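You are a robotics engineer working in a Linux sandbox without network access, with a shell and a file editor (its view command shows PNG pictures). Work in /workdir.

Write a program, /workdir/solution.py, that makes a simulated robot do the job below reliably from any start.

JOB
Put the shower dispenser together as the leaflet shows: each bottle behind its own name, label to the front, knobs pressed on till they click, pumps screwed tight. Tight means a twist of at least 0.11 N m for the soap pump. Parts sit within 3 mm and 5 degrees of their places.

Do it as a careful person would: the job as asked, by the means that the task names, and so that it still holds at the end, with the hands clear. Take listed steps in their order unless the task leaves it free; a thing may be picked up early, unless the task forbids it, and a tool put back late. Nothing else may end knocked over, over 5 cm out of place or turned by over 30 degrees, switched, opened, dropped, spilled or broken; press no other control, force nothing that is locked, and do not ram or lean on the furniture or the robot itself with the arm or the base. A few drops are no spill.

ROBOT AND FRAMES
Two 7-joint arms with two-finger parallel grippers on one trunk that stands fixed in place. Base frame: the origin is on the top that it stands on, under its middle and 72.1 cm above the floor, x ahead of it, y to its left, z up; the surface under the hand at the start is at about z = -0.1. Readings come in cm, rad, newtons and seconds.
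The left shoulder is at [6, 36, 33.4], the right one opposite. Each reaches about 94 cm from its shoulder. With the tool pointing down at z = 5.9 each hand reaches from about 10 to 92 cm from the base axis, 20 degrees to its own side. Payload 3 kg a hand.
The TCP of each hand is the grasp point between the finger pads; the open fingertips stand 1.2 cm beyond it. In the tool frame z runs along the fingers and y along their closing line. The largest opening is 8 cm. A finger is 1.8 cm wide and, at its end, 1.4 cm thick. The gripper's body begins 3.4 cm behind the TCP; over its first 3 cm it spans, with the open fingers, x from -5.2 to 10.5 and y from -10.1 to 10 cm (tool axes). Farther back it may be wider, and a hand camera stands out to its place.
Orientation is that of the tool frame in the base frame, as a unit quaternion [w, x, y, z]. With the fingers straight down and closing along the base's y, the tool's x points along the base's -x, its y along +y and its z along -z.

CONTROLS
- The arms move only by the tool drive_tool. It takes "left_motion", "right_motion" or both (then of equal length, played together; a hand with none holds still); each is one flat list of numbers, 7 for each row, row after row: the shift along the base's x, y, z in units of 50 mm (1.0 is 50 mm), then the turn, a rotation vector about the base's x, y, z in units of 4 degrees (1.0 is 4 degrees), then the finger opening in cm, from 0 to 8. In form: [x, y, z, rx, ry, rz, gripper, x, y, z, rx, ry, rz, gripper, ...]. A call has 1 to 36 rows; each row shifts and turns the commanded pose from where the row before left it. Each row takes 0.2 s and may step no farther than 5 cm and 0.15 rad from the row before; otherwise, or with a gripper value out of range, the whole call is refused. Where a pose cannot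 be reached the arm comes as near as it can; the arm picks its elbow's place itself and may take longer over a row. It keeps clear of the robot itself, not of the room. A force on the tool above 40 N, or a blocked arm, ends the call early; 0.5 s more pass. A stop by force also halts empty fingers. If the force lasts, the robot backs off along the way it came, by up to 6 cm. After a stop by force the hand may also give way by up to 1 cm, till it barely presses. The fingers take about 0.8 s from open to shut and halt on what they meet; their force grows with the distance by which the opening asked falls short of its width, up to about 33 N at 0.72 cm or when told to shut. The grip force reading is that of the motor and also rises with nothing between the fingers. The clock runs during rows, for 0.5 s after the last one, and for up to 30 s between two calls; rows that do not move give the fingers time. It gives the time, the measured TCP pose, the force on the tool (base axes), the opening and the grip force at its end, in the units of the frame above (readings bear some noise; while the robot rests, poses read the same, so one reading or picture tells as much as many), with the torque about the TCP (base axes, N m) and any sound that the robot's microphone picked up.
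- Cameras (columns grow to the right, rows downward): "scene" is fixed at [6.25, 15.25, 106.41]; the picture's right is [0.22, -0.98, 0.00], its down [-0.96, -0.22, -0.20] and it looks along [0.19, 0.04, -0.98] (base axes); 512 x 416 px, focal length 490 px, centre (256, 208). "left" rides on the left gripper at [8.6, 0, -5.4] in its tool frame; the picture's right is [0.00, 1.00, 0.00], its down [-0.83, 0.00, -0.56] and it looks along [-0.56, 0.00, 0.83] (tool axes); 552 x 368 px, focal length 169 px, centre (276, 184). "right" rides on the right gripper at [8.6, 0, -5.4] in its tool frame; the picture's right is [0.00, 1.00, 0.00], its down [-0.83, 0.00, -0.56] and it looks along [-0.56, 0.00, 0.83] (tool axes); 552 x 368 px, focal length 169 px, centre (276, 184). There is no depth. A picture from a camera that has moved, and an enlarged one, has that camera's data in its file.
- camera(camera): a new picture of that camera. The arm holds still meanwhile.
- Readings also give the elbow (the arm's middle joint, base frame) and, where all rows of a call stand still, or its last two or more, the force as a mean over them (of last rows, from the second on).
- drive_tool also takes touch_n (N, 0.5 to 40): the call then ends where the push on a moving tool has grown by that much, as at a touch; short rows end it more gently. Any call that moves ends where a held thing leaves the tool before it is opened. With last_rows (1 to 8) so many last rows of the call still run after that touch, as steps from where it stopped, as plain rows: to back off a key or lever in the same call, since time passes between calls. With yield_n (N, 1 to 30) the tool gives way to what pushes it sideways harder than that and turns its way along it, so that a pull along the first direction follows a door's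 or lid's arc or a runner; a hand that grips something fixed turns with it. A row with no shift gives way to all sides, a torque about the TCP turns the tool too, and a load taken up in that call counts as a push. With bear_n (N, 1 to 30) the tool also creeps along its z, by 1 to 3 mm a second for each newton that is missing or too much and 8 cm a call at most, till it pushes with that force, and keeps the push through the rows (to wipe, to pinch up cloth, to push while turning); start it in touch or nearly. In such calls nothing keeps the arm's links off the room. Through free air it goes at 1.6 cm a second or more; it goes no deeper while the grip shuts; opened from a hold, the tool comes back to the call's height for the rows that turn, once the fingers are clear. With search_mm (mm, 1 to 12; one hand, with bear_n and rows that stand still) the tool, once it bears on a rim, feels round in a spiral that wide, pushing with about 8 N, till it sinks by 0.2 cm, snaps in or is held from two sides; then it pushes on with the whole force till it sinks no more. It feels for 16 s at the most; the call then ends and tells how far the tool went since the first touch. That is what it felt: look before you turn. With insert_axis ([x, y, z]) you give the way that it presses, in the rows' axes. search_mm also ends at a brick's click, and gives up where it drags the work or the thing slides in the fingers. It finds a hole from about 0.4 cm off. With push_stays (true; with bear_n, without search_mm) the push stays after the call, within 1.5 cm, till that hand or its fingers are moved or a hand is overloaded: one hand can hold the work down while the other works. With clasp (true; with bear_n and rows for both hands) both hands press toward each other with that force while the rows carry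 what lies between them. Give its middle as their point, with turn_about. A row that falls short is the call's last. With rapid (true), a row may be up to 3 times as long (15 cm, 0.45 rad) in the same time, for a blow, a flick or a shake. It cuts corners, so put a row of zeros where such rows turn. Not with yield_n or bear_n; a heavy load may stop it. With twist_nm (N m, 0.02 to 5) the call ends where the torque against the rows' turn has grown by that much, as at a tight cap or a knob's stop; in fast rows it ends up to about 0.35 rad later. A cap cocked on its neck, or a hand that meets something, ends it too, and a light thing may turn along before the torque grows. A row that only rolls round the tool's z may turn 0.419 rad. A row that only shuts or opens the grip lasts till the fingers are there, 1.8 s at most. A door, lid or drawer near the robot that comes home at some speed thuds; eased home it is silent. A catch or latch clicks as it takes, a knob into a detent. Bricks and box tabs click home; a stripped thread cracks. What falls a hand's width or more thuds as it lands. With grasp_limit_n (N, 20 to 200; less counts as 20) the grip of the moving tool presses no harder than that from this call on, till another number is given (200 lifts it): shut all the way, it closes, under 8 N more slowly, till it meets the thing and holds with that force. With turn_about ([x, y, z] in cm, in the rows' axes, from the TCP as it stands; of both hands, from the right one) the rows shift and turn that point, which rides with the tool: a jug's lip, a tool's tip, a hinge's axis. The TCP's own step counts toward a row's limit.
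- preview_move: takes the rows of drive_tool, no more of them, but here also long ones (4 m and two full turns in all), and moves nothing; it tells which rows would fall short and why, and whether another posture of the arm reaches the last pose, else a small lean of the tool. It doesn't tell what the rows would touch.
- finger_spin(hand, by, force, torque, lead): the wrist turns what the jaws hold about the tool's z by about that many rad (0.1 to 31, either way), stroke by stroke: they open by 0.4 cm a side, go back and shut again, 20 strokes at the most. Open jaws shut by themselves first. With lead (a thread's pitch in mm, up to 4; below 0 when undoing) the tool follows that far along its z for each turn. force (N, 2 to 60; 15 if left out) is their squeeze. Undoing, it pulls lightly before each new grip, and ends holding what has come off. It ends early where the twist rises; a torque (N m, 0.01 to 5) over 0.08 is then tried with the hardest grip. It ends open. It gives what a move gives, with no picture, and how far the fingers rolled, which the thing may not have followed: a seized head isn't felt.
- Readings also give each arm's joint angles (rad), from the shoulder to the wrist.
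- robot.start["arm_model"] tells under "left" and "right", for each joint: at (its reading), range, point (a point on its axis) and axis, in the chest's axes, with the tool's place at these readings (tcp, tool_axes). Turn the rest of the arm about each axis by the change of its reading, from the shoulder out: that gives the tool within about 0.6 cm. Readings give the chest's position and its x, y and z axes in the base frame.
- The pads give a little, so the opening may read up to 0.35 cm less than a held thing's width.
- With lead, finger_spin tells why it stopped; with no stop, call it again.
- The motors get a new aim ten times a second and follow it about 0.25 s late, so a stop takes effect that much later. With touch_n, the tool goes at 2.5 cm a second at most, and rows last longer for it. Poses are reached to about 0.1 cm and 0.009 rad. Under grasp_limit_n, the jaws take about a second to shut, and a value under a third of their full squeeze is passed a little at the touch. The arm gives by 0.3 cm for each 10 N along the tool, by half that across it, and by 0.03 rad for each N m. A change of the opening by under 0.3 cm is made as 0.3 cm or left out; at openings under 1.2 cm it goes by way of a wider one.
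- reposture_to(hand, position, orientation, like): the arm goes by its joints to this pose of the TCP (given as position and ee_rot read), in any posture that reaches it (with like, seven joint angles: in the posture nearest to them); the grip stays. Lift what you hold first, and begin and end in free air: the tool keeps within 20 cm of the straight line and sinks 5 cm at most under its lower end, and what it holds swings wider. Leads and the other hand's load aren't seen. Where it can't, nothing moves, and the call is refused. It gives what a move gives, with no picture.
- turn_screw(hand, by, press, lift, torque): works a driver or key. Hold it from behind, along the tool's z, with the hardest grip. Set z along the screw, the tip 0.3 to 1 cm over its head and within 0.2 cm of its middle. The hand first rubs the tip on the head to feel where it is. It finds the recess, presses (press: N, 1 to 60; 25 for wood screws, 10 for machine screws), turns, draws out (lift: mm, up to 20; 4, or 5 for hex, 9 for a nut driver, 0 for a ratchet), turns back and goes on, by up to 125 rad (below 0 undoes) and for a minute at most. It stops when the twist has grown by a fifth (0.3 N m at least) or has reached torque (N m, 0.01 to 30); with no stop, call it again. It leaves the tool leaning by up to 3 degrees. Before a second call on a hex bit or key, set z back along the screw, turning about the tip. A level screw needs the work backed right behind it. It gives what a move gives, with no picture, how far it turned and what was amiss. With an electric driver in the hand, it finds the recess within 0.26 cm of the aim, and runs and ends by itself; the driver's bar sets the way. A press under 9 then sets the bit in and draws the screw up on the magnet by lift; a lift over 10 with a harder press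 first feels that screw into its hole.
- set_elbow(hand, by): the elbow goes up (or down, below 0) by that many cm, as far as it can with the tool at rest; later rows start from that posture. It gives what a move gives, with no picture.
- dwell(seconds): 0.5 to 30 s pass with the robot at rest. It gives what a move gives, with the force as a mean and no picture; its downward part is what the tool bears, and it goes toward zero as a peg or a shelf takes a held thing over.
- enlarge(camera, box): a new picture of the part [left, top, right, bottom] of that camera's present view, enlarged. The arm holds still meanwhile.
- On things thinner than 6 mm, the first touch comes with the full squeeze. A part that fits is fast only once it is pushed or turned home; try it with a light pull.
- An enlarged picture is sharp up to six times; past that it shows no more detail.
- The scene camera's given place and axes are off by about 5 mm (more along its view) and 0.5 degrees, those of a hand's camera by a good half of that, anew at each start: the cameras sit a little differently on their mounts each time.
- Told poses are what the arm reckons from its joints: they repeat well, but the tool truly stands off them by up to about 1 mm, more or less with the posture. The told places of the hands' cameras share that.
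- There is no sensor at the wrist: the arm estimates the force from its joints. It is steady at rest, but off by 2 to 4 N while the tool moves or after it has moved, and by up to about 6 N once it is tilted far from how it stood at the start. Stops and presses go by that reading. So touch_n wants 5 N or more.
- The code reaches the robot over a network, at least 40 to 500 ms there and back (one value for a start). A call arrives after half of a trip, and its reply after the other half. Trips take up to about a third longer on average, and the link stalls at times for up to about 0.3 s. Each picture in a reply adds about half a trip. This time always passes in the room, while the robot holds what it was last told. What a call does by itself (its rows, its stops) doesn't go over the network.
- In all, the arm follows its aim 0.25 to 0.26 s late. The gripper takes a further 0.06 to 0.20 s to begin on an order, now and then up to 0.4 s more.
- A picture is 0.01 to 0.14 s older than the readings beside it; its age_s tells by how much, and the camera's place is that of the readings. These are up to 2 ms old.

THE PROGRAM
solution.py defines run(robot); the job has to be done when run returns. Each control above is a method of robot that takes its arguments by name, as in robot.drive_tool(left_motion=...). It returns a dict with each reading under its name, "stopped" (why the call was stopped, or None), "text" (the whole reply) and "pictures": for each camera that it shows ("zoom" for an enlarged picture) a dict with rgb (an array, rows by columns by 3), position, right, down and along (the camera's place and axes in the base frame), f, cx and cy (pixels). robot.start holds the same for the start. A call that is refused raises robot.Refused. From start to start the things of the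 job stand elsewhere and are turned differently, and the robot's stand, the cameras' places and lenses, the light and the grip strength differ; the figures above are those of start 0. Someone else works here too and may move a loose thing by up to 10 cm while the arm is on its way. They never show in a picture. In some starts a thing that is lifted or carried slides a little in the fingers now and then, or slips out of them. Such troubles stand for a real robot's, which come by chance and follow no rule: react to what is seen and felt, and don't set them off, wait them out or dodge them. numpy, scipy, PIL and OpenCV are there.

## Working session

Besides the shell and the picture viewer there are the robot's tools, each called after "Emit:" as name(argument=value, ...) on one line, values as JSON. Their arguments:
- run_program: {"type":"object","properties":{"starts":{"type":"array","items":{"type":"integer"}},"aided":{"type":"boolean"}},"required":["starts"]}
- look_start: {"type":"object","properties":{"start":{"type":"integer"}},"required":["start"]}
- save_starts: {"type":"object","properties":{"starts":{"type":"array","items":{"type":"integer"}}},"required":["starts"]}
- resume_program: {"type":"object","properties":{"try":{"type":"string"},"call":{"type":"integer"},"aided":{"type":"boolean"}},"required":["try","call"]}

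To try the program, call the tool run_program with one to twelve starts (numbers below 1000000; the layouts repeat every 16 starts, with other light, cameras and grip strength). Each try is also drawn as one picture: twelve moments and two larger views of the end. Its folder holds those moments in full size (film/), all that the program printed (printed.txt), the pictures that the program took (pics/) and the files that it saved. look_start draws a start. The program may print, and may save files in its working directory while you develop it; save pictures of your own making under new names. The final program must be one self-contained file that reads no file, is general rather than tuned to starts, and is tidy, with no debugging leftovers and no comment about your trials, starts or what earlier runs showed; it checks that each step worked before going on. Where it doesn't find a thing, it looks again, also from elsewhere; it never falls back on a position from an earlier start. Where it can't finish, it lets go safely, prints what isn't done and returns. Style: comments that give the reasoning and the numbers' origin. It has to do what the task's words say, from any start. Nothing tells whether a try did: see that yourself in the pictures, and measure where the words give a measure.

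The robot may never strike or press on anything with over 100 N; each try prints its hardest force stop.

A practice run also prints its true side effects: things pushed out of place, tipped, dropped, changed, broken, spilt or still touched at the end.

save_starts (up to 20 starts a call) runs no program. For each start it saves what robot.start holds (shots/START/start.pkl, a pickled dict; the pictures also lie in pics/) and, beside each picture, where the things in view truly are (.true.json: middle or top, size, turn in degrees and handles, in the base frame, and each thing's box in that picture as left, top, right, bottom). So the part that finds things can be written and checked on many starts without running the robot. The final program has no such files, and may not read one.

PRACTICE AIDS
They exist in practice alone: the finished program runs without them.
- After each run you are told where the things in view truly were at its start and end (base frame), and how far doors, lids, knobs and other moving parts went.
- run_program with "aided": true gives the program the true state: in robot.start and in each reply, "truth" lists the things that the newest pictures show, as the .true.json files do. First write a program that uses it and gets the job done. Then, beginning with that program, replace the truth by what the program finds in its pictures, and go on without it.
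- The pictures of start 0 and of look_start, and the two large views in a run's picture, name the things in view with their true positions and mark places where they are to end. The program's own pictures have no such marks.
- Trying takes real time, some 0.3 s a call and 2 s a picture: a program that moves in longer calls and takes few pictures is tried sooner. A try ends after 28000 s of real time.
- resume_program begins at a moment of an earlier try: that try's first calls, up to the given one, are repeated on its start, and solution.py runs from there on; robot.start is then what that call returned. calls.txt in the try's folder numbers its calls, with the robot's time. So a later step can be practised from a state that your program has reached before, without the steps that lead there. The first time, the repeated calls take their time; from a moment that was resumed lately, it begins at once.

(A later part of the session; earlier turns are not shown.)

```bash
cd /workdir && cat src/40_arm.py src/45_room.py src/50_find.py src/55_kit.py
```

```text
# ---------------------------------------------------------------------------
# Arm kinematics
# ---------------------------------------------------------------------------

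class Arm:
    """The joint chain given in the start's arm model. All methods take many postures at once."""

    def __init__(self, start, hand):
        model = start["arm_model"][hand]
        chest = frame(start["chest position"], np.array(start["chest axes"], float).T)
        self.at = np.array(model["at"])
        self.low, self.high = np.array(model["range"]).T
        self.points = apply(chest, model["point"])
        self.axes = unit(np.array(model["axis"]) @ chest[:3, :3].T)
        self.tool = chest @ frame(model["tcp"], Rotation.from_matrix(np.array(model["tool_axes"]).T).as_matrix())
        self.shoulder = self.points[0]
        self.roll_sign = np.sign(self.axes[6] @ self.tool[:3, 2])
        self.cross = np.array([np.cross(np.eye(3), axis) for axis in self.axes])
        self.ball_links = ARM_BALLS[:, 0].astype(int)
        upright = self.chain(np.zeros(7))[0]
        self.ball_centres = np.array([apply(inverse(upright[link]), self.shoulder + ball[1:4])
                                      for link, ball in zip(self.ball_links, ARM_BALLS)])

    def chain(self, joints):
        """How each link has moved from the model's posture: (postures, 7, 4, 4)."""
        angles = (np.atleast_2d(joints) - self.at)[..., None, None]
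        turns = np.eye(3) + np.sin(angles) * self.cross + (1 - np.cos(angles)) * (self.cross @ self.cross)
        links = np.zeros(turns.shape[:2] + (4, 4))
        links[..., :3, :3], links[..., 3, 3] = turns, 1
        links[..., :3, 3] = self.points - (turns @ self.points[..., None])[..., 0]
        for k in range(1, 7):
            links[:, k] = links[:, k - 1] @ links[:, k]
        return links

    def tool_pose(self, joints):
        return self.chain(joints)[:, 6] @ self.tool

    def balls(self, joints):
        links = self.chain(joints)[:, self.ball_links]
        return (links[..., :3, :3] @ self.ball_centres[..., None])[..., 0] + links[..., :3, 3], ARM_BALLS[:, 4]

    def joint_lines(self, links):
        turns = links[..., :3, :3]
        return (turns @ self.points[..., None])[..., 0] + links[..., :3, 3], (turns @ self.axes[..., None])[..., 0]

    def solve(self, goals, seeds, rounds=40, spare=0.04):
        """Damped least squares from each seed: the postures, and which of them reach their goal."""
        joints = np.array(seeds, float)
        goals = np.broadcast_to(goals, (len(joints), 4, 4))
        todo = np.arange(len(joints))
        for _ in range(rounds):
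            links = self.chain(joints[todo])
            tool = links[:, 6] @ self.tool
            # A radian counts as much as 20 cm.
            error = np.hstack([(goals[todo, :3, 3] - tool[:, :3, 3]) / 20,
                               turn_vector(goals[todo, :3, :3] @ tool[:, :3, :3].transpose(0, 2, 1))])
            size = np.linalg.norm(error, axis=1)
            points, axes = self.joint_lines(links)
            slopes = np.concatenate([np.cross(axes, tool[:, None, :3, 3] - points) / 20, axes], 2)
            free = np.ones((len(todo), 7, 1))
            for _ in range(2):      # the second pass leaves out the joints that ran into a limit
                used = slopes * free
                damping = (0.0005 + 0.03 * np.minimum(size, 1))[:, None, None] * np.eye(6)
                step = (used @ np.linalg.solve(used.transpose(0, 2, 1) @ used + damping, error[..., None]))[..., 0]
                aim = joints[todo] + step / np.maximum(1, np.abs(step).max(1, keepdims=True) / 0.5)
                free[((aim < self.low + spare) & (joints[todo] < self.low + spare + 0.01))
                     | ((aim > self.high - spare) & (joints[todo] > self.high - spare - 0.01))] = 0
            going = size > 5e-4
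            todo = todo[going]
            joints[todo] = np.clip(aim[going], self.low + spare, self.high - spare)
            if not len(todo):
                break
        return joints, ~np.isin(np.arange(len(joints)), todo)

    def seeds(self, goal, extra, random):
        """First guesses: elbow up and swung by various amounts, and for hard places some random ones."""
        out = goal[:3, 3] - 20 * goal[:3, 2] - self.shoulder
        bearing = np.arctan2(out[1], out[0]) * self.axes[0, 2]
        lean, bend = (np.interp(np.hypot(*out[:2]), (25, 80), ends) for ends in ((-0.7, 0.9), (2.9, 1.1)))
        seeds = [(bearing + swing, lean, -swing, bend, 0, 1.1, 0) for swing in (0, 0.6, -0.6, 1.3, -1.3)]
        seeds += [(bearing + 0.3 * side, 0.3, 0, 2.8, 2 * side, 0.1, 0) for side in (1, -1) if extra]
        seeds = np.vstack([seeds, random.uniform((bearing - 2, -1.5, -2.5, bend, -2.7, -0.3, 0),
                                                 (bearing + 2, 1.5, 2.5, bend, 2.7, 2, 0), (extra, 7))])
        across = goal[:3, 0] @ self.tool_pose(seeds)[:, :3, :2]
        middle = (self.low[6] + self.high[6]) / 2
        seeds[:, 6] = middle + wrap(self.roll_sign * np.arctan2(across[:, 1], across[:, 0]) - middle)
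        return np.clip(seeds, self.low + 0.1, self.high - 0.1)

    def awkwardness(self, joints):
        """A cost that grows near the joints' limits, near full stretch and with a twisted arm."""
        spare = np.minimum(joints - self.low, self.high - joints)
        return (25 * np.sum(np.maximum(0.3 - spare, 0) ** 2, -1) + 8 * np.maximum(1.2 - joints[..., 3], 0) ** 2
                + 0.25 * joints[..., 2] ** 2 + 0.5 * joints[..., 4] ** 2)


# ---------------------------------------------------------------------------
# What is in the way
# ---------------------------------------------------------------------------

# Balls (link, x, y, z, radius) that cover an arm of this make, from its shoulder, all joints at zero.
ARM_BALLS = np.array([
    (0, 0, -7.5, 0, 6), (0, 0, -2, 0, 6.5), (1, 0, 2, 0, 6.5), (1, 0, 7.5, 0, 6), (1, 0, 3, 7, 6.5),
    (1, 0, 0, 13, 6.2), (1, 0, 0, 18, 6), (2, 0, 0, 22, 6), (2, 3, 2, 27, 6), (2, 8.2, 6, 31.6, 5.6),
    (2, 8.2, 2, 31.6, 5.8), (3, 8.2, -2, 31.6, 5.8), (3, 8.2, -6, 31.6, 5.6), (3, 2, -1, 37, 6),
    (3, 0, 0, 42, 6), (4, 0, 0, 48, 6), (4, 0, 4.5, 52, 5), (4, 0, 8, 57, 3.6), (4, 0, 9, 62, 3.6),
    (4, 0, 8, 70, 5.4), (4, 0, 3, 70, 5.4), (5, 0, -1, 70, 5.4), (5, -8.8, 0, 65.5, 5.2),
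    (5, -8.8, 0, 71, 4.9), (6, -8.8, 0, 75.8, 4.6)])
# The same for the hand (x, y, z, radius in the tool frame): the body's underside, its bulk, the plug on
# its back, the camera with its strut, and the wrist's rim with its side grip and cable.
HAND_BALLS = np.array(
    [(x, y, -4.7, 1.3) for x in (-1, 1) for y in np.linspace(-8.9, 8.9, 11)]
    + [(0, y, z, 2.4) for y in np.linspace(-7.9, 7.9, 7) for z in (-6.5, -8.9)]
    + [(-4.1, y, z, 1.2) for y in (-0.8, 0.8) for z in (-5.3, -6.4, -7.5)]
    + [(9.3, y, -6.3, 1.7) for y in (-0.5, 0.5)] + [(6.6, 0, -7.7, 1.3), (4, 0, -9, 1.4)]
    + [(3 * np.cos(a), 3 * np.sin(a), -12.2, 1.6) for a in rad(np.arange(0, 360, 36))]
    + [(x, -6.8, -12.7, 2.1) for x in (-1.7, 1.7)] + [(0, 8.5, -11.5, 2)])
HAND_HULL = np.array([(0, y, -7, 4.5) for y in (-6.5, 0, 6.5)] + [(8, 0, -6.5, 3.5), (0, -5, -12, 4.5)]
                     + [(0, y, -1.5, 3.5) for y in (-3, 3)])
FINGER_BALLS = np.array([(x, y, z, 0.45) for x in (-0.62, 0.62) for y in (0.45, 0.95) for z in (0.75, 0)]
                        + [(x, y, z, 0.7) for x in (-0.45, 0.45) for y, z in ((1.3, -1), (1.9, -1.9), (2.1, -2.9))])
# The robot's own fixed parts: the arms' feet and first links, and the scene camera's foot and boom.
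FOOT = Shape([rounded(11.4, 9.5, 7, [(0, 0), (0, 5)]) - (4.1, 0, 0),
              rounded(10, 7.2, 7, [(0, 0), (0, 14)]) - (3.3, 0, 0), lathe([(6.2, 0), (6.2, 37)])], 9)
PLATE = Shape([box(-17, 9.5, -10.5, 10.5, -0.5, 0)], 30)
STAND = Shape([lathe([(6, 0), (6, 6)]), box(-12, 5, -3.5, 3.5, 0, 12.5)], 9)
BOOM = Shape([lathe([(2.6, 0), (2.6, 100)])], 50)
BOOM_POSE = shift(-0.8, 0, 8) @ spin(y=rad(-12))


class Blocks:
    """Shapes as round-cornered blocks, for measuring distances."""

    def __init__(self, placed):
        rows = []
        for shape, pose in placed:
            for solid in shape.solids:
                middle, half = (solid.max(0) + solid.min(0)) / 2, np.ptp(solid, axis=0) / 2
                radius = (half[:2].sum() - np.abs(solid - middle)[:, :2].sum(1).max()) / (2 - np.sqrt(2))
                rows.append((inverse(pose @ frame(middle)), half, min(radius, *half[:2]), apply(pose, solid)))
        self.rows = [(back, half, radius, spots.min(0), spots.max(0)) for back, half, radius, spots in rows]

    def gap(self, centres, radii, far=6.0):
        """For each posture (first axis) the least gap between its balls and the blocks, up to far."""
        gaps = np.full(centres.shape[:2], far)
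        reach = np.broadcast_to(radii, gaps.shape)
        x, y, z = np.ascontiguousarray(centres.transpose(2, 0, 1))
        wide = reach + far
        for back, half, radius, low, high in self.rows:
            near = (z - wide < high[2]) & (y - wide < high[1]) & (y + wide > low[1]) \
                & (x - wide < high[0]) & (x + wide > low[0])
            if near.any():
                out = np.abs(apply(back, centres[near])) - half + (radius, radius, 0)
                side = np.hypot(*np.maximum(out[:, :2], 0).T) + np.minimum(out[:, :2].max(1), 0) - radius
                distance = np.hypot(np.maximum(side, 0), np.maximum(out[:, 2], 0)) \
                    + np.minimum(np.maximum(side, out[:, 2]), 0)
                gaps[near] = np.minimum(gaps[near], distance - reach[near])
        return gaps.min(1)


def carried(poses, balls):
    """Centres and radii of balls that ride on each of the poses."""
    return balls[:, :3] @ poses[:, :3, :3].transpose(0, 2, 1) + poses[:, None, :3, 3], balls[:, 3]


def finger_balls(opening):
    one = FINGER_BALLS + (0, opening / 2, 0, 0)
    return np.vstack([one, one * (1, -1, 1, 1)])


def ball_gap(one, other):
    distances = np.linalg.norm(one[0][:, :, None] - other[0][:, None], axis=3)
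    return (distances - one[1][:, None] - other[1]).min((1, 2))


class Room:
    """The table, the walls at three of its edges, and the things on it."""

    def __init__(self, things):
        self.things = things
        self.level = 0.0            # the top's height
        self.cruise = 28.0          # travel stays above this: anything might stand lower down, unseen or moved
        self.table, self.width = None, None
        self.bar_rest = None        # where the bar first lay: its wooden rest stays there

    def wall_gap(self, centres, radii):
        local = apply(inverse(self.table), centres)
        return (np.minimum(-local[..., 0], self.width / 2 - np.abs(local[..., 1])) - radii).min(-1)

    def is_over_table(self, point, inset=0.0):
        x, y, _ = apply(inverse(self.table), point)
        return inset < -x < TABLE_DEEP - inset and abs(y) < self.width / 2 - inset

    def placed(self, but=()):
        return [(thing.shape, thing.pose) for thing in self.things if thing.pose is not None and thing not in but]

    def blocks(self, but=(), extra=()):
        # The leaflet leans back; an upright block round it would claim the air above it.
        return Blocks([(LEAFLET_SHEET, pose @ LEAFLET_LEAN) if shape is LEAFLET else (shape, pose)
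                       for shape, pose in [*self.placed(but), *extra]])


# ---------------------------------------------------------------------------
# Finding things by colour and outline
# ---------------------------------------------------------------------------

# Hues as (log red/green, log green/blue). Taken against the wooden top they hardly change with
# the light or the camera.
WOOD_HUE = np.array([0.34, 0.44])
HUES = {"wood": (0, 0), "grey": (-0.27, -0.33), "teal": (-0.85, -0.33), "pink": (0.22, -0.45), "orange": (0.3, 0.12)}
BOTTLE_NAMES = {"teal": "shampoo", "pink": "conditioner", "orange": "body wash"}     # plates and bottles match
TABLE_WIDE, TABLE_DEEP = 152, 83


class Colours:
    """How much each pixel of a picture looks like wood, a bottle, a pale part or a dark one (0 to 1)."""

    def __init__(self, rgb):
        logs = np.log(cv2.GaussianBlur(rgb.astype(np.float32), (0, 0), 0.8) + 4)
        light, hue = logs.mean(2), logs[..., :2] - logs[..., 1:]
        wood_hue, wood_light = WOOD_HUE, np.median(light)
        for within in (0.17, 0.08):
            wood = np.linalg.norm(hue[::3, ::3] - wood_hue, axis=2) < within
            if wood.mean() > 0.03:
                wood_hue, wood_light = np.median(hue[::3, ::3][wood], 0), np.median(light[::3, ::3][wood])
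        away = np.array([np.sum((hue - np.float32(wood_hue + h)) ** 2, 2) for h in HUES.values()])
        odds = np.exp((away.min(0) - away) / 0.02)
        self.maps = dict(zip(HUES, odds / odds.sum(0)))
        light = light - wood_light
        self.maps["pale"] = self.maps["grey"] * np.clip((light + 0.4) / 0.3, 0, 1)
        # Near black the hue is mostly noise and reflection.
        self.maps["dark"] = np.maximum(self.maps["grey"] * np.clip((0.2 - light) / 0.3, 0, 1),
                                       np.clip((-0.8 - light) / 0.3, 0, 1))
        self.maps["print"] = 1 - self.maps["wood"]

    def __getitem__(self, name):
        return self.maps[name]


class Thing:
    """Something on the table. pose is None as long as it isn't known where it is."""

    def __init__(self, name, shape, colour, rests, period=2 * np.pi):
        self.name, self.shape, self.colour = name, shape, colour
        self.rests = rests          # the ways it can lie on the table, the usual one first
        self.period = period        # the turn about its z after which its outline is the same
        self.pose = None
        self.last_seen = None       # where to begin looking for it
        self.bearers = []           # things that it stands in or on, which don't hide it

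    @property
    def middle(self):
        return apply(self.pose, self.shape.middle)

    def lose(self):
        if self.pose is not None:
            self.pose, self.last_seen = None, self.middle

    def corners(self):
        return apply(self.pose, self.shape.corners)


def outline(shape, to_pixels, size):
    """The shape's filled outline, as far as it has the part's colour."""
    mask = np.zeros(size, np.uint8)
    for index, solid in enumerate(shape.solids[:4] if shape is PUMP else shape.solids):
        corners = np.clip(to_pixels(solid) * 8, -1e5, 1e5).round().astype(np.int32)
        is_hole = shape is BAR and index > 0
        cv2.fillConvexPoly(mask, cv2.convexHull(corners), int(not is_hole), shift=3)
    return mask


def rim_around(mask, width):
    width = max(2, int(round(width)))
    grown = cv2.dilate(mask, cv2.getStructuringElement(cv2.MORPH_ELLIPSE, (2 * width + 1,) * 2))
    return grown - mask


def covered(view, placed):
    """The pixels that these (shape, pose) pairs take up, with a little to spare."""
    mask = np.zeros(view.rgb.shape[:2], np.uint8)
    for shape, pose in placed:
        to_camera = inverse(view.pose) @ pose
        for solid in shape.solids:
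            points = apply(to_camera, solid)
            front, behind = points[points[:, 2] >= 1], points[points[:, 2] < 1]
            if len(front):
                cuts = behind[:, None] + (front - behind[:, None]) \
                    * ((1 - behind[:, None, 2:]) / (front[:, 2:] - behind[:, None, 2:]))
                pixels = view.pixels(np.vstack([front, cuts.reshape(-1, 3)]))
                cv2.fillConvexPoly(mask, cv2.convexHull(np.clip(pixels, -3e4, 3e4).round().astype(np.int32)), 1)
    return cv2.dilate(mask, np.ones((5, 5), np.uint8)) > 0


def robot_pixels(view, fixed, balls):
    """The pixels that show the robot itself."""
    own = [(PALM, view.tool), *view.fingers()] if view.opening is not None else []
    mask = covered(view, fixed + own).astype(np.uint8)
    for centre, radius in zip(apply(inverse(view.pose), balls[0]), balls[1]):
        if centre[2] > radius + 2:
            # Off the picture's middle a ball's image is drawn out.
            size = (radius + 0.7) * view.f * np.linalg.norm(centre) / centre[2] ** 2
            cv2.circle(mask, tuple(int(v) for v in view.pixels(centre)), int(size), 1, -1)
    return mask > 0


def likeness(view, thing, pose, hidden):
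    """The thing's colour inside its outline less that around it, and the share of it that is in sight."""
    middle = apply(inverse(view.pose) @ pose, thing.shape.middle)
    corners = view.project(apply(pose, thing.shape.corners))
    if middle[2] < 2:
        return 0.0, 0.0
    width = 0.5 * view.f / middle[2]
    low = np.maximum(corners.min(0) - width - 3, -view.size)
    high = np.minimum(corners.max(0) + width + 3, 2 * view.size)
    if np.any(high - low < 3):
        return 0.0, 0.0
    step = max(1.0, width / 4)
    grid = np.dstack(np.meshgrid(np.arange(low[0], high[0], step), np.arange(low[1], high[1], step)))
    inside = outline(thing.shape, lambda solid: (view.project(apply(pose, solid)) - low) / step, grid.shape[:2])
    seen = view.contains(grid, 0) & (sample(hidden.astype(np.uint8), grid) == 0)
    colour = sample(view.colours[thing.colour], grid)
    within, around = colour[(inside > 0) & seen], colour[(rim_around(inside, width / step) > 0) & seen]
    if len(within) < 6:
        return 0.0, 0.0
    return float(within.mean() - around.sum() / (len(around) + 1)), len(within) / inside.sum()


def search_view(view, thing, rest, level, hidden, headings=None):
    """(score, pose) wherever the thing's outline, lying this way on the table, matches its colour."""
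    shape = thing.shape
    body = apply(rest, np.vstack(shape.solids[:4]) if shape is PUMP else shape.corners)
    z = level + (0 if shape in (CADDY, LEAFLET) else (body[:, 2].min() + body[:, 2].max()) / 2)
    size = np.linalg.norm(body[:, :2], axis=1).max()
    cell = float(np.clip(size / 22, 0.2, 1.0))
    if headings is None:
        period = thing.period if tilt(rest) < 0.1 else 2 * np.pi
        headings = np.linspace(0, period, int(np.ceil(period * (4 + size / 3))) or 1, endpoint=False)
    colour = np.where(hidden, np.float32(0.4), view.colours[thing.colour])
    marked = cv2.morphologyEx((colour > 0.6).astype(np.uint8), cv2.MORPH_OPEN, np.ones((3, 3), np.uint8))
    spots = view.on_level(np.argwhere(marked)[::2, ::-1], z)
    eye = view.pose[:3, 3]
    spots = spots[np.linalg.norm(spots - eye, axis=1) < 2.6 * (eye[2] - z)]
    # The outline changes with the direction of sight, so it is drawn anew for each tile of the table.
    tile = max(8, size)
    tiles, counts = np.unique(np.round(spots[:, :2] / tile), axis=0, return_counts=True)
    found = []
    for x, y in tiles[counts >= 3] * tile:
        def flatten(points):
            return ((eye + (points - eye) * (z - eye[2]) / np.minimum(points[:, 2:] - eye[2], -3))[:, :2]
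                    - (x, y)) / cell

        poses = [shift(x, y, level) @ spin(z=angle) @ rest for angle in headings]
        half = int(min(max(np.abs(flatten(apply(pose @ inverse(rest), body))).max() for pose in poses) + 5, 70))
        reach = int(tile / 2 / cell) + 2
        steps = np.arange(-half - reach, half + reach + 1) * cell
        pixels = view.project(np.stack(np.broadcast_arrays(x + steps, y + steps[:, None], z), 2))
        patch = np.where(view.contains(pixels, 0), sample(colour, pixels), np.float32(0.4))
        scores = []
        for pose in poses:
            inside = outline(shape, lambda solid: flatten(apply(pose, solid)) + half, (2 * half + 1,) * 2)
            around = rim_around(inside, 0.7 / cell)
            pattern = np.float32(inside / max(inside.sum(), 1) - around / max(around.sum(), 1))
            scores.append(cv2.matchTemplate(patch, pattern, cv2.TM_CCORR))
        best, which = np.max(scores, 0), np.argmax(scores, 0)
        for row, column in np.argwhere((best == ndimage.maximum_filter(best, 11)) & (best > 0.3)):
            if 0 < row < 2 * reach and 0 < column < 2 * reach:
                found.append((best[row, column],
                              shift((column - reach) * cell, (row - reach) * cell) @ poses[which[row, column]]))
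    return sorted(found, key=lambda entry: -entry[0])


def find_table(views):
    """The table's pose (origin in the middle of its far edge, x into the wall there) and its width."""
    span = np.arange(-150, 150.0)
    evidence = np.zeros((2, len(span), len(span)), np.float32)
    for view in views:
        pixels = view.project(np.stack(np.broadcast_arrays(span[:, None], span, 0), 2))
        seen = view.contains(pixels) & (sample(view.robot.astype(np.uint8), pixels) == 0)
        evidence = np.maximum(evidence, [seen * sample(view.colours["wood"], pixels), seen])
    wood = ndimage.binary_opening(evidence[0] > 0.6, iterations=2).astype(np.float32)
    vote = np.float32(wood - 0.7 * evidence[1] * (1 - wood))
    trials = []
    for degrees in np.arange(-80, 80.1, 0.5):
        matrix = cv2.getRotationMatrix2D((150, 150), -degrees, 1)
        totals = [cv2.integral(cv2.warpAffine(layer, matrix, wood.shape)) for layer in (wood, vote)]
        # Sums over everything short of a far edge (rows) and between two side edges (columns).
        woods, votes = (total[:, TABLE_WIDE:] - total[:, :-TABLE_WIDE] for total in totals)
        # The floor is wooden too, so wood may go on at the near edge, but not into the walls.
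        score = votes[TABLE_DEEP:] - votes[:-TABLE_DEEP] + 1.5 * (woods[TABLE_DEEP:] - wood.sum())
        trials.append((score.max(), degrees, *np.unravel_index(score.argmax(), score.shape)))
    _, degrees, near, right = max(trials)
    turned = cv2.warpAffine(vote, cv2.getRotationMatrix2D((150, 150), -degrees, 1), wood.shape)
    strips = turned[near:near + TABLE_DEEP, right:right + TABLE_WIDE].sum(0)
    # Each side edge is drawn in over the last strips that aren't clearly wood.
    right, left = right + np.sum(strips[:4] <= 0), right + TABLE_WIDE - np.sum(strips[-4:] <= 0)
    middle = np.array([near + TABLE_DEEP, (left + right) / 2]) + span[0] - 0.5
    return spin(z=rad(degrees)) @ shift(*middle), left - right


# ---------------------------------------------------------------------------
# The kit: how each part is held and where it belongs
# ---------------------------------------------------------------------------

def pointing_down(yaw, pitch=0.0):
    """Tool axes with the fingers down. The hand camera looks along the heading yaw; pitch lowers its gaze."""
    return spin(z=yaw) @ spin(y=np.pi + pitch)


ALL_ROUND = rad(np.arange(0, 360, 30))
HALF_TURNS = (0, np.pi)
# A hand may lean about its closing line, which helps near an arm's foot and beside tall things.
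LEANS = (0, 0.3, -0.3, 0.6, -0.6)
FINE_LEANS = (*LEANS, 0.15, -0.15, 0.45, -0.45, 0.8, -0.8)


def holds_at(places, yaws, leans=LEANS):
    """(cost, tool pose in the part's frame) for each (x, y, z, cost) place of the grasp point."""
    return [(cost + 3 * abs(lean), shift(x, y, z) @ pointing_down(yaw, lean))
            for x, y, z, cost in places for yaw in yaws for lean in leans]


class Part(Thing):
    """A thing that goes into the dispenser."""

    def __init__(self, name, shape, colour, rests, period, width, holds, seats, entry):
        super().__init__(name, shape, colour, rests, period)
        self.width = width          # between the fingers
        self.holds = holds
        self.seats = seats          # poses in the caddy's frame, all equally right
        self.entry = entry          # how far above its seat it can first touch something
        self.seat = None            # its pose in the caddy's frame, once it is in there
        self.facing = shape is not BOTTLE   # whether it is known which side is its front


class Kit:
    def __init__(self):
        upright = [np.eye(4)]
        self.leaflet = Thing("leaflet", LEAFLET, "print", upright)
        self.caddy = Thing("caddy", CADDY, "dark", upright)
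        self.rack = Thing("rack", RACK, "wood", upright)
        # No finger fits between the seated dish and the wall behind it, so it is pinched by its front rim,
        # with the fingertips 0.3 cm above the caddy's lip.
        self.dish = Part("drip dish", DISH, "pale", upright, np.pi, 0.3,
                         holds_at([(x, y, 1.8, abs(x) / 5) for x in (0, 3.5, -3.5, 7, -7) for y in (1.85, -1.85)],
                                  HALF_TURNS, FINE_LEANS),
                         [shift(0, DISH_Y, FLOOR) @ spin(z=yaw) for yaw in HALF_TURNS], 3.3)
        # By the neck, so that the hand may face any way. The name plates will give the seats.
        self.bottles = [Part(f"{name} bottle", BOTTLE, colour, upright, np.pi / 2, 2.4,
                             holds_at([(0, 0, 10.7, 0)], ALL_ROUND), [], 4.0) for colour, name in BOTTLE_NAMES.items()]
        # The fingertips stay above its underside, which comes to lie on the bottles.
        self.bar = Part("locking bar", BAR, "pale", [shift(z=BAR_REST), np.eye(4)], np.pi, 4.0,
                        holds_at([(x, 0, 1.33, abs(x) / 2) for x in (0, 1.5, -1.5, 5.3, -5.3)], HALF_TURNS, FINE_LEANS),
                        [shift(0, ROW_Y, SHOULDER) @ spin(z=yaw) for yaw in HALF_TURNS], 2.9)
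        self.knobs = [Part("knob", KNOB, "pale", upright, 0, 1.9,
                           holds_at([(0, 0, 1.5, 0)], rad(np.arange(0, 360, 10)), FINE_LEANS),
                           [shift(x, ROW_Y, SHOULDER + BAR_THICK) @ spin(z=yaw)
                            for x in (-POST_X, POST_X) for yaw in ALL_ROUND], 1.4) for _ in range(2)]
        # By the head, with the nozzle between the fingers: at the collar they would sweep into the knobs.
        self.pumps = [Part("pump", PUMP, "dark", [shift(z=RACK_HIGH)], 2 * np.pi, 2.3,
                           holds_at([(0, 0, 4.0, 0)], rad([90, -90]), (0,))
                           + holds_at([(0, 0, 4.0, 0.5)], rad([65, 90, 115, -65, -90, -115])),
                           [shift(x, ROW_Y, THREAD_TOP) for x in (-PITCH, 0, PITCH)], TUBE + 1.2) for _ in range(3)]
        self.parts = [self.dish, *self.bottles, self.bar, *self.knobs, *self.pumps]     # in the leaflet's order
        self.things = [self.leaflet, self.caddy, self.rack, *self.parts]

    def seated(self):
        return [part for part in self.parts if part.seat is not None]

    def free_seats(self, part):
        taken = [other.seat for other in self.seated() if other is not part and other.shape is part.shape]
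        return [seat for seat in part.seats if all(apart(seat, other) > 2 for other in taken)]

    def move_caddy(self, pose):
        self.caddy.pose = pose
        for part in self.seated():
            part.pose = pose @ part.seat
```

```bash
cd /workdir && cat src/60_body.py
```

```text
# ---------------------------------------------------------------------------
# Moving
# ---------------------------------------------------------------------------

class Trouble(Exception):
    """A step did not work out. The job then looks again and repeats it."""


class NoWay(Trouble):
    """A move cannot be made; nothing has been touched."""


def other_than(hand):
    return HANDS[hand == "left"]


def between(one, other, share):
    twist = turn_vector(other[:3, :3] @ one[:3, :3].T)
    return frame(one[:3, 3] + share * (other[:3, 3] - one[:3, 3]), turn(share * twist) @ one[:3, :3])


def load_balls(shape, grip):
    """Balls over a held part's surface, in the tool frame."""
    points = np.unique(np.round(shape.points / 1.5), axis=0, return_index=True)[1]
    return np.c_[apply(grip, shape.points[points]), np.full(len(points), 0.3)]


class Body:
    """The robot, with its latest readings. It knows the room and keeps the arms clear of it."""

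    WALL_GAP = 2.5          # the walls are known to about 1.5 cm
    TRAVEL_GAP = 2.5        # between a travelling hand, or its load, and other things
    ARM_GAP = 9.0           # between the two arms: reposture_to wants about 8 cm ...
    NEAR_GAP = 4.5          # ... and drive_tool about 4

    def __init__(self, robot, room):
        self.robot, self.room = robot, room
        self.readings = dict(robot.start)
        self.arms = {hand: Arm(robot.start, hand) for hand in HANDS}
        self.asked = {hand: 8.0 for hand in HANDS}      # the opening that each hand was last told
        self.load = {hand: None for hand in HANDS}      # (thing, its pose in the tool frame)
        self.trail = {hand: [] for hand in HANDS}       # tool poses that lead back to travelling height
        self.fixed = [(STAND, np.eye(4)), (BOOM, BOOM_POSE)] \
            + [(FOOT, shift(*arm.shoulder[:2])) for arm in self.arms.values()]
        self.fixed_blocks = Blocks(self.fixed)
        self.feet = {hand: Blocks([foot]) for hand, foot in zip(HANDS, self.fixed[2:])}
        self.random = np.random.default_rng(0)
        self.still = True

    def call(self, control, **arguments):
        try:
            reply = getattr(self.robot, control)(**arguments)
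        except self.robot.Refused as refusal:
            raise NoWay(f"{control} was refused: {refusal}") from None
        self.readings.update(reply)
        self.still = control == "dwell"
        for hand, load in self.load.items():
            if load:
                part, grip = load
                part.pose = self.tool(hand) @ grip
                if self.opening(hand) < 0.4 * part.width:
                    self.load[hand] = None
                    part.lose()
                    raise Trouble(f"the {part.name} slipped out of the fingers")
        return reply

    def settle(self):
        """The arm creeps on by about half a millimetre after a move."""
        if not self.still:
            self.call("dwell", seconds=0.5)

    def joints(self, hand):
        return np.array(self.readings[f"{hand}_joint angles"], float)

    def opening(self, hand):
        return self.readings[f"{hand}_gripper_width"]

    def force(self, hand):
        return np.array(self.readings[f"{hand}_ft_force"], float)

    def tool(self, hand):
        axes = Rotation.from_quat(np.roll(self.readings[f"{hand}_ee_rot"], -1)).as_matrix()
        return frame(self.readings[f"{hand}_position"], axes)

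    def balls(self, hand, joints=None):
        """Arm and hand together, for each posture."""
        joints = self.joints(hand) if joints is None else joints
        arm = self.arms[hand]
        parts = arm.balls(joints), carried(arm.tool_pose(joints), HAND_HULL)
        return np.hstack([part[0] for part in parts]), np.hstack([part[1] for part in parts])

    # -- clearance ----------------------------------------------------------

    def tool_gap(self, poses, balls, blocks, floor=0.0):
        """Gap between balls that ride on the tool and the table or the things on it."""
        centres, radii = carried(poses, balls)
        above = (centres[..., 2] - radii).min(1) - self.room.level - floor
        return np.minimum(np.minimum(above, blocks.gap(centres, radii)), self.fixed_blocks.gap(centres, radii))

    def travel_slack(self, poses, balls, blocks):
        return self.tool_gap(poses, balls, blocks, self.room.cruise) - self.TRAVEL_GAP

    def arm_slack(self, hand, joints, blocks, travelling):
        """How much more room than needed the arm has from walls, things and the robot's own parts."""
        arm = self.arms[hand]
        centres, radii = self.balls(hand, joints)
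        links = np.r_[arm.ball_links, np.full(len(HAND_HULL), 7)]

        def of(first, last):
            chosen = (links >= first) & (links <= last)
            return centres[:, chosen], radii[chosen]

        outer = of(2, 6)
        body = carried(arm.tool_pose(joints), HAND_BALLS)
        foot = self.feet[other_than(hand)]
        shoulder = self.arms[other_than(hand)].shoulder[None, None], np.array([10.0])
        return np.min([self.room.wall_gap(*of(2, 7)) - self.WALL_GAP,
                       (outer[0][..., 2] - outer[1]).min(1) - travelling * self.room.cruise - 2,
                       blocks.gap(*of(2, 5)) - 1.5, blocks.gap(*of(6, 6)) - 0.3,
                       self.fixed_blocks.gap(*outer) - 1.5, self.fixed_blocks.gap(*body) - 1.2,
                       foot.gap(*outer, 13.0) - (self.ARM_GAP if travelling else self.NEAR_GAP),
                       ball_gap(of(2, 7), shoulder) - travelling * self.ARM_GAP,
                       foot.gap(*body, 8.0) - travelling * self.NEAR_GAP,
                       ball_gap(of(0, 1), of(5, 6)) - 1, ball_gap(of(0, 3), body) - 1.5], 0)

    def travel_balls(self, hand):
        balls = [HAND_BALLS, finger_balls(self.opening(hand))]
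        if self.load[hand]:
            balls.append(load_balls(self.load[hand][0].shape, self.load[hand][1]))
        return np.vstack(balls)

    def surroundings(self, *but):
        return self.room.blocks([*but, *(load[0] for load in self.load.values() if load)])

    # -- choosing postures ----------------------------------------------------

    def strain(self, hand, joints, slack):
        return self.arms[hand].awkwardness(joints) + 0.25 * np.maximum(3 - slack, 0) ** 2

    def follow(self, hand, lines, blocks, travelling=True):
        """The best postures along each line of tool poses: (costs, joints). No way costs infinity."""
        arm, lines = self.arms[hand], np.array(lines)
        costs, chosen = np.full(len(lines), np.inf), np.zeros(lines.shape[:2] + (7,))
        if not len(lines):
            return costs, chosen
        seeds = [np.vstack([self.joints(hand), arm.seeds(line[0], 0 if travelling else 10, self.random)])
                 for line in lines]
        owner = np.repeat(np.arange(len(lines)), len(seeds[0]))
        path, cost = np.vstack(seeds)[:, None], np.zeros(len(owner))
        for k in range(lines.shape[1]):
            joints, good = arm.solve(lines[owner, k], path[:, -1])
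            if k:
                good &= np.abs(joints - path[:, -1])[:, :6].max(1) < 0.7
            if not good.any():
                return costs, chosen
            slack = np.full(len(good), -1.0)
            slack[good] = self.arm_slack(hand, joints[good], blocks, travelling)
            cost = np.maximum(cost, self.strain(hand, joints, slack))
            good = slack > 0
            path, cost, owner = np.hstack([path, joints[:, None]])[good], cost[good], owner[good]
            if not good.any():
                return costs, chosen
        cost += 0.1 * np.abs(path[:, -1] - self.joints(hand)).max(1)
        for k in np.argsort(-cost):
            costs[owner[k]], chosen[owner[k]] = cost[k], path[k, 1:]
        return costs, chosen

    def dips(self, hand, goals, height, opening, blocks):
        """Like follow, for going straight up by height from each tool pose among the things."""
        costs, chosen = np.full(len(goals), np.inf), np.zeros((len(goals), 2, 7))
        ups = np.linspace(0, height, 2 + int(height / 2))
        poses = np.array([shift(z=up) @ goal for goal in goals for up in ups])
        body, fingers = (self.tool_gap(poses, balls, blocks).reshape(len(goals), -1).min(1)
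                         for balls in (HAND_BALLS, finger_balls(opening)))
        free = (body > 0.5) & (fingers > 0)
        costs[free], chosen[free] = self.follow(hand, poses.reshape(len(goals), -1, 4, 4)[free][:, [0, -1]], blocks, False)
        return costs + np.maximum(1.8 - body, 0), chosen

    def way_out(self, hand, joints, balls, blocks, load, load_blocks):
        """Postures, joined by straight tool moves, from one among the things to one fit for travel; or None."""
        arm, ways, count = self.arms[hand], [(0.0, [joints])], 150
        both = np.vstack([balls, load])

        def gaps(poses):
            return np.minimum(self.tool_gap(poses, balls, blocks), self.tool_gap(poses, load, load_blocks))

        least = min(0.8, gaps(arm.tool_pose(joints))[0] - 0.1)
        # Straight up if that is roomy; else random legs, each round going on from the best ends so far.
        for tries in (1, count, count, count):
            parents = self.random.integers(len(ways), size=tries)
            now, cost = np.array([ways[k][1][-1] for k in parents]), np.array([ways[k][0] for k in parents])
            starts = arm.tool_pose(now)
            wild = self.random.uniform(0, 1, (tries, 1)) * (np.arange(tries)[:, None] > 0)
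            moves, twists = wild * self.random.normal(0, 8, (tries, 3)), wild * self.random.normal(0, 0.3, (tries, 3))
            centres, radii = carried(starts, both)
            short = self.room.level + self.room.cruise + self.TRAVEL_GAP - (centres[..., 2] - radii).min(1)
            moves[:, 2] = (np.maximum(short, 0) + 2.5) * np.where(np.arange(tries) % 3 == 2, 1 - wild[:, 0], 1 + wild[:, 0] / 4)
            cost += 0.03 * np.linalg.norm(moves, axis=1) + 0.5 * np.linalg.norm(twists, axis=1)
            alive = np.arange(tries)
            for share in np.linspace(0.1, 1, 10):
                poses = starts[alive]
                poses[:, :3, :3] = Rotation.from_rotvec(share * twists[alive]).as_matrix() @ poses[:, :3, :3]
                poses[:, :3, 3] += share * moves[alive]
                moved, good = arm.solve(poses, now[alive], rounds=12)
                slack, gap = self.arm_slack(hand, moved, blocks, False), gaps(poses)
                good &= (np.abs(moved - now[alive]).max(1) < 0.3) & (slack > 0) & (gap > least)
                now[alive] = moved
                cost[alive] += 0.1 * (self.strain(hand, moved, slack) + 2 * np.maximum(2 - gap, 0))
                alive = alive[good]
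                if not len(alive):
                    break
            else:
                slack = np.minimum(self.arm_slack(hand, now[alive], blocks, True),
                                   self.travel_slack(arm.tool_pose(now[alive]), both, blocks))
                if slack.max() > 0:
                    k = min(alive[slack > 0], key=lambda k: cost[k] + 0.5 * arm.awkwardness(now[k]))
                    return ways[parents[k]][1] + [now[k]]
                best = alive[np.argsort(cost[alive] - 0.3 * slack)[:8]]
                ways = ways[:1] + [(cost[k], ways[parents[k]][1] + [now[k]]) for k in best]
        return None

    def free_steps(self, hand, poses, blocks, balls):
        """How many of these tool poses, which lead on from the present one, the arm can pass through."""
        arm, joints = self.arms[hand], [self.joints(hand)]
        for pose in poses:
            reached, good = arm.solve(pose, joints[-1:])
            if not good[0]:
                break
            joints.append(reached[0])
        joints = np.array(joints)
        slacks = np.array([self.arm_slack(hand, joints, blocks, False),
                           self.tool_gap(arm.tool_pose(joints), balls, blocks) - 0.8,
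                           ball_gap(self.balls(hand, joints), self.balls(other_than(hand))) - self.NEAR_GAP])
        return int(np.cumprod(np.all(slacks >= np.minimum(slacks[:, :1] - 0.1, 0), 0)).sum()) - 1

    def is_free(self, hand, goal):
        """Whether the tool, with its load, can go straight from here to a pose close by."""
        poses = [between(self.tool(hand), goal, k / 6) for k in range(1, 7)]
        return self.free_steps(hand, poses, self.surroundings(), self.travel_balls(hand)) == len(poses)

    def can_glide(self, hand, poses):
        """Ask the robot itself whether it can go through these poses, since its own limits are what counts."""
        rows = []
        for here, there in zip([self.tool(hand), *poses], poses):
            leg = np.r_[(there[:3, 3] - here[:3, 3]) / 5, np.degrees(turn_vector(there[:3, :3] @ here[:3, :3].T)) / 4]
            rows += [*(leg / 4).tolist(), self.asked[hand]] * 4
        text = self.robot.preview_move(**{f"{hand}_motion": rows})["text"]
        if "fall short" in text: print('   preview', text[:260]) #DEV
        return "fall short" not in text

    def route(self, hand, goal, past_other=True):
        """Postures from here to the goal, such that even joint moves between them are clear; else None."""
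        arm, start = self.arms[hand], self.joints(hand)
        blocks, balls = self.surroundings(), self.travel_balls(hand)
        other = self.balls(other_than(hand))
        ends = arm.tool_pose([start, goal])
        # An open bottle should not lean more on its way than it does at either end.
        upright = self.load[hand][1][:3, 2] if self.load[hand] else None

        def slacks(joints):
            poses = arm.tool_pose(joints)
            rows = [self.arm_slack(hand, joints, blocks, True), self.travel_slack(poses, balls, blocks)]
            if past_other:
                rows += [ball_gap(self.balls(hand, joints), other) - self.ARM_GAP,
                         ball_gap(carried(poses, balls[len(HAND_BALLS):]), other) - self.NEAR_GAP]
            if upright is not None:
                rows.append((20 - np.degrees(np.arccos(np.clip(poses[:, 2, :3] @ upright, -1, 1)))) / 10)
            return np.array(rows)

        least = np.minimum(slacks(np.array([start, goal])).min(1, keepdims=True) - 0.4, 0)

        def clear(one, other):
            steps = np.linspace(one, other, 3 + int(np.abs(other - one).max() / 0.04))
            tips = arm.tool_pose(steps)[:, :3, 3]
            # reposture_to itself allows the tool 20 cm off the straight line and 5 cm under its ends.
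            straight = np.linalg.norm(tips - np.linspace(tips[0], tips[-1], len(tips)), axis=1).max() < 15
            return straight and tips[:, 2].min() > min(tips[[0, -1], 2]) - 3 and np.all(slacks(steps) >= least)

        if clear(start, goal):
            return [goal]
        nodes, known = np.array([start, goal]), {(0, 1): False}
        for spread in (4, 12, 20, 30):
            shares = np.r_[0, 0, 1, 1, self.random.uniform(0, 1, 40)]
            poses = [shift(*self.random.normal(0, spread, 2) * (0 < share < 1), self.random.uniform(2, 10 + spread))
                     @ between(*ends, share) for share in shares]
            seeds = start + shares[:, None] * (goal - start)
            for pose, seeded in zip(poses, arm.tool_pose(seeds)):
                # Turn about the vertical the way the joints do, which need not be the short way.
                gap = seeded[:2, :3] @ pose[:2, :3].T
                pose[:3, :3] = turn(UP * np.arctan2(gap[1, 0] - gap[0, 1], np.trace(gap))) @ pose[:3, :3]
            seeds = np.clip(seeds + self.random.normal(0, spread / 50, seeds.shape), arm.low + 0.1, arm.high - 0.1)
            joints = np.vstack([arm.solve(np.array(poses), seeds, spare=0.1)[0], seeds[:2 * (spread - 4)]])
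            nodes = np.vstack([nodes, joints[np.all(slacks(joints) > 0.3, 0)]])
            lengths = 1 + np.linalg.norm(nodes[:, None] - nodes, axis=2) + 0.2 * arm.awkwardness(nodes)
            for _ in range(150):
                for (i, j), good in known.items():
                    if not good:
                        lengths[i, j] = lengths[j, i] = np.inf
                before = dijkstra(lengths, indices=1, return_predecessors=True)[1]
                if before[0] < 0:
                    break
                order = [0]
                while order[-1] != 1:
                    order.append(before[order[-1]])
                legs = [tuple(sorted(leg)) for leg in zip(order, order[1:])]
                for leg in legs:
                    if leg not in known:
                        known[leg] = clear(*nodes[list(leg)])
                if all(known[leg] for leg in legs):
                    return list(nodes[order[1:]])
        return None

    # -- moves ----------------------------------------------------------------

    def swing(self, hand, route):
        for joints in route:
            pose = self.arms[hand].tool_pose(joints)[0]
            reply = self.call("reposture_to", hand=hand, position=pose[:3, 3].tolist(), like=joints.tolist(),
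                              orientation=np.roll(Rotation.from_matrix(pose[:3, :3]).as_quat(), 1).tolist())
            if np.abs(self.joints(hand) - joints).max() > 0.3: print('   POSTURE', joints, self.joints(hand)) #DEV
            if reply["stopped"]:
                raise Trouble(reply["stopped"])

    def make_way(self, hand, passing, working):
        """Take the other arm away if it is near postures that this one will travel through or work in."""
        idle = other_than(hand)
        centres, radii = self.balls(hand, np.array([*passing, *working]))
        margins = np.array([self.ARM_GAP] * len(passing) + [self.NEAR_GAP] * len(working))
        swept = centres.reshape(1, -1, 3), (margins[:, None] + radii).ravel()
        now = ball_gap(self.balls(idle), swept)[0]
        if now > 2:
            return
        foot = shift(*self.arms[idle].shoulder[:2])
        spots = [[foot @ spin(z=bearing) @ shift(out, 0, high) @ pointing_down(0)]
                 for bearing in rad(np.arange(-100, 101, 20)) for out in (32, 42, 52) for high in (34, 48)]
        costs, joints = self.follow(idle, spots, self.surroundings())
        gaps = np.array([ball_gap(self.balls(idle, posture), swept)[0] for posture in joints[:, 0]])
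        costs = np.where(gaps > now + 0.5, costs - 0.3 * np.minimum(gaps, 16) - 2 * np.minimum(gaps, 2), np.inf)
        for k in np.argsort(costs)[:6]:
            route = np.isfinite(costs[k]) and self.route(idle, joints[k, 0])
            if route:
                self.swing(idle, route)
                return

    def travel(self, hand, goal, then=()):
        """Go through free air to a posture. then: postures that will follow, which need room too."""
        for either in HANDS:
            self.rise(either)
        route = self.route(hand, goal, past_other=False)
        if route:
            legs = zip([self.joints(hand)] + route, route)
            self.make_way(hand, [joints for leg in legs for joints in np.linspace(*leg, 10)], then)
            route = self.route(hand, goal)
        if not route:
            raise NoWay(f"no clear way for the {hand} arm")
        self.swing(hand, route)

    def descend(self, hand, poses):
        """Go in among the things, slowly enough to stop at a touch, and remember the way back."""
        for pose in poses:
            self.trail[hand].append(self.tool(hand))
            self.glide(hand, pose, touch_n=12.0)
        self.trail[hand].append(self.tool(hand))

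    def rise(self, hand):
        """Go back the way the hand came, then straight up until hand and load are fit for travel."""
        trail = self.trail[hand]
        if trail and trail[-1][2, 3] > self.tool(hand)[2, 3] + 0.2:
            self.step(hand, UP * (trail[-1][2, 3] - self.tool(hand)[2, 3]), speed=5.0)
        while trail:
            pose = trail.pop()
            if apart(pose, self.tool(hand)) > 0.5 or angle_between(pose, self.tool(hand)) > 0.05:
                self.step_to(hand, pose)
        arm, here, joints = self.arms[hand], self.tool(hand), [self.joints(hand)]
        poses = np.array([shift(z=up) @ here for up in range(25)])
        slack = self.travel_slack(poses, self.travel_balls(hand), self.surroundings())
        if slack[0] >= -0.5:
            return
        top = 0
        for up in range(1, int(np.argmax(slack >= min(0, slack.max() - 0.1))) + 1):
            joints, good = arm.solve(poses[up], joints, spare=0.01)
            if not good[0]:
                break
            top = up
        if top:
            self.step_to(hand, poses[top])

    def step(self, hand, move=(0, 0, 0), twist=(0, 0, 0), speed=12.0, rate=0.6, wait=0, **options):
        """Shift (cm) and turn (rad) the tool evenly, at speed cm/s or rate rad/s; then wait some rows."""
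        count = int(np.ceil(max(np.linalg.norm(move) / speed, np.linalg.norm(twist) / rate, 0.1) / 0.2))
        count = min(count, 36 - wait)
        row = [*np.divide(move, 5 * count), *np.degrees(twist) / (4 * count), self.asked[hand]]
        rows = row * count + [0, 0, 0, 0, 0, 0, self.asked[hand]] * wait
        return self.call("drive_tool", **{f"{hand}_motion": [float(v) for v in rows]}, **options)

    def step_to(self, hand, goal, **options):
        here = self.tool(hand)
        return self.step(hand, goal[:3, 3] - here[:3, 3], turn_vector(goal[:3, :3] @ here[:3, :3].T), **options)

    def glide(self, hand, goal, **options):
        """A straight move that should meet nothing."""
        reply = self.step_to(hand, goal, **options)
        if reply["stopped"]:
            raise Trouble(reply["stopped"])
        if apart(self.tool(hand), goal) > 1.0:
            raise Trouble(f"the {hand} hand fell short of its goal")

    def glide_exactly(self, hand, goal, within=0.04):
        """One move ends up to a millimetre off; small further ones take up the rest."""
        for _ in range(3):
            self.glide(hand, goal, speed=4.0, wait=2)
            if apart(self.tool(hand), goal) < within and angle_between(self.tool(hand), goal) < within / 8:
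                break

    def set_opening(self, hand, width, **options):
        self.asked[hand] = float(np.clip(width, 0, 8))
        return self.step(hand, **options)
```

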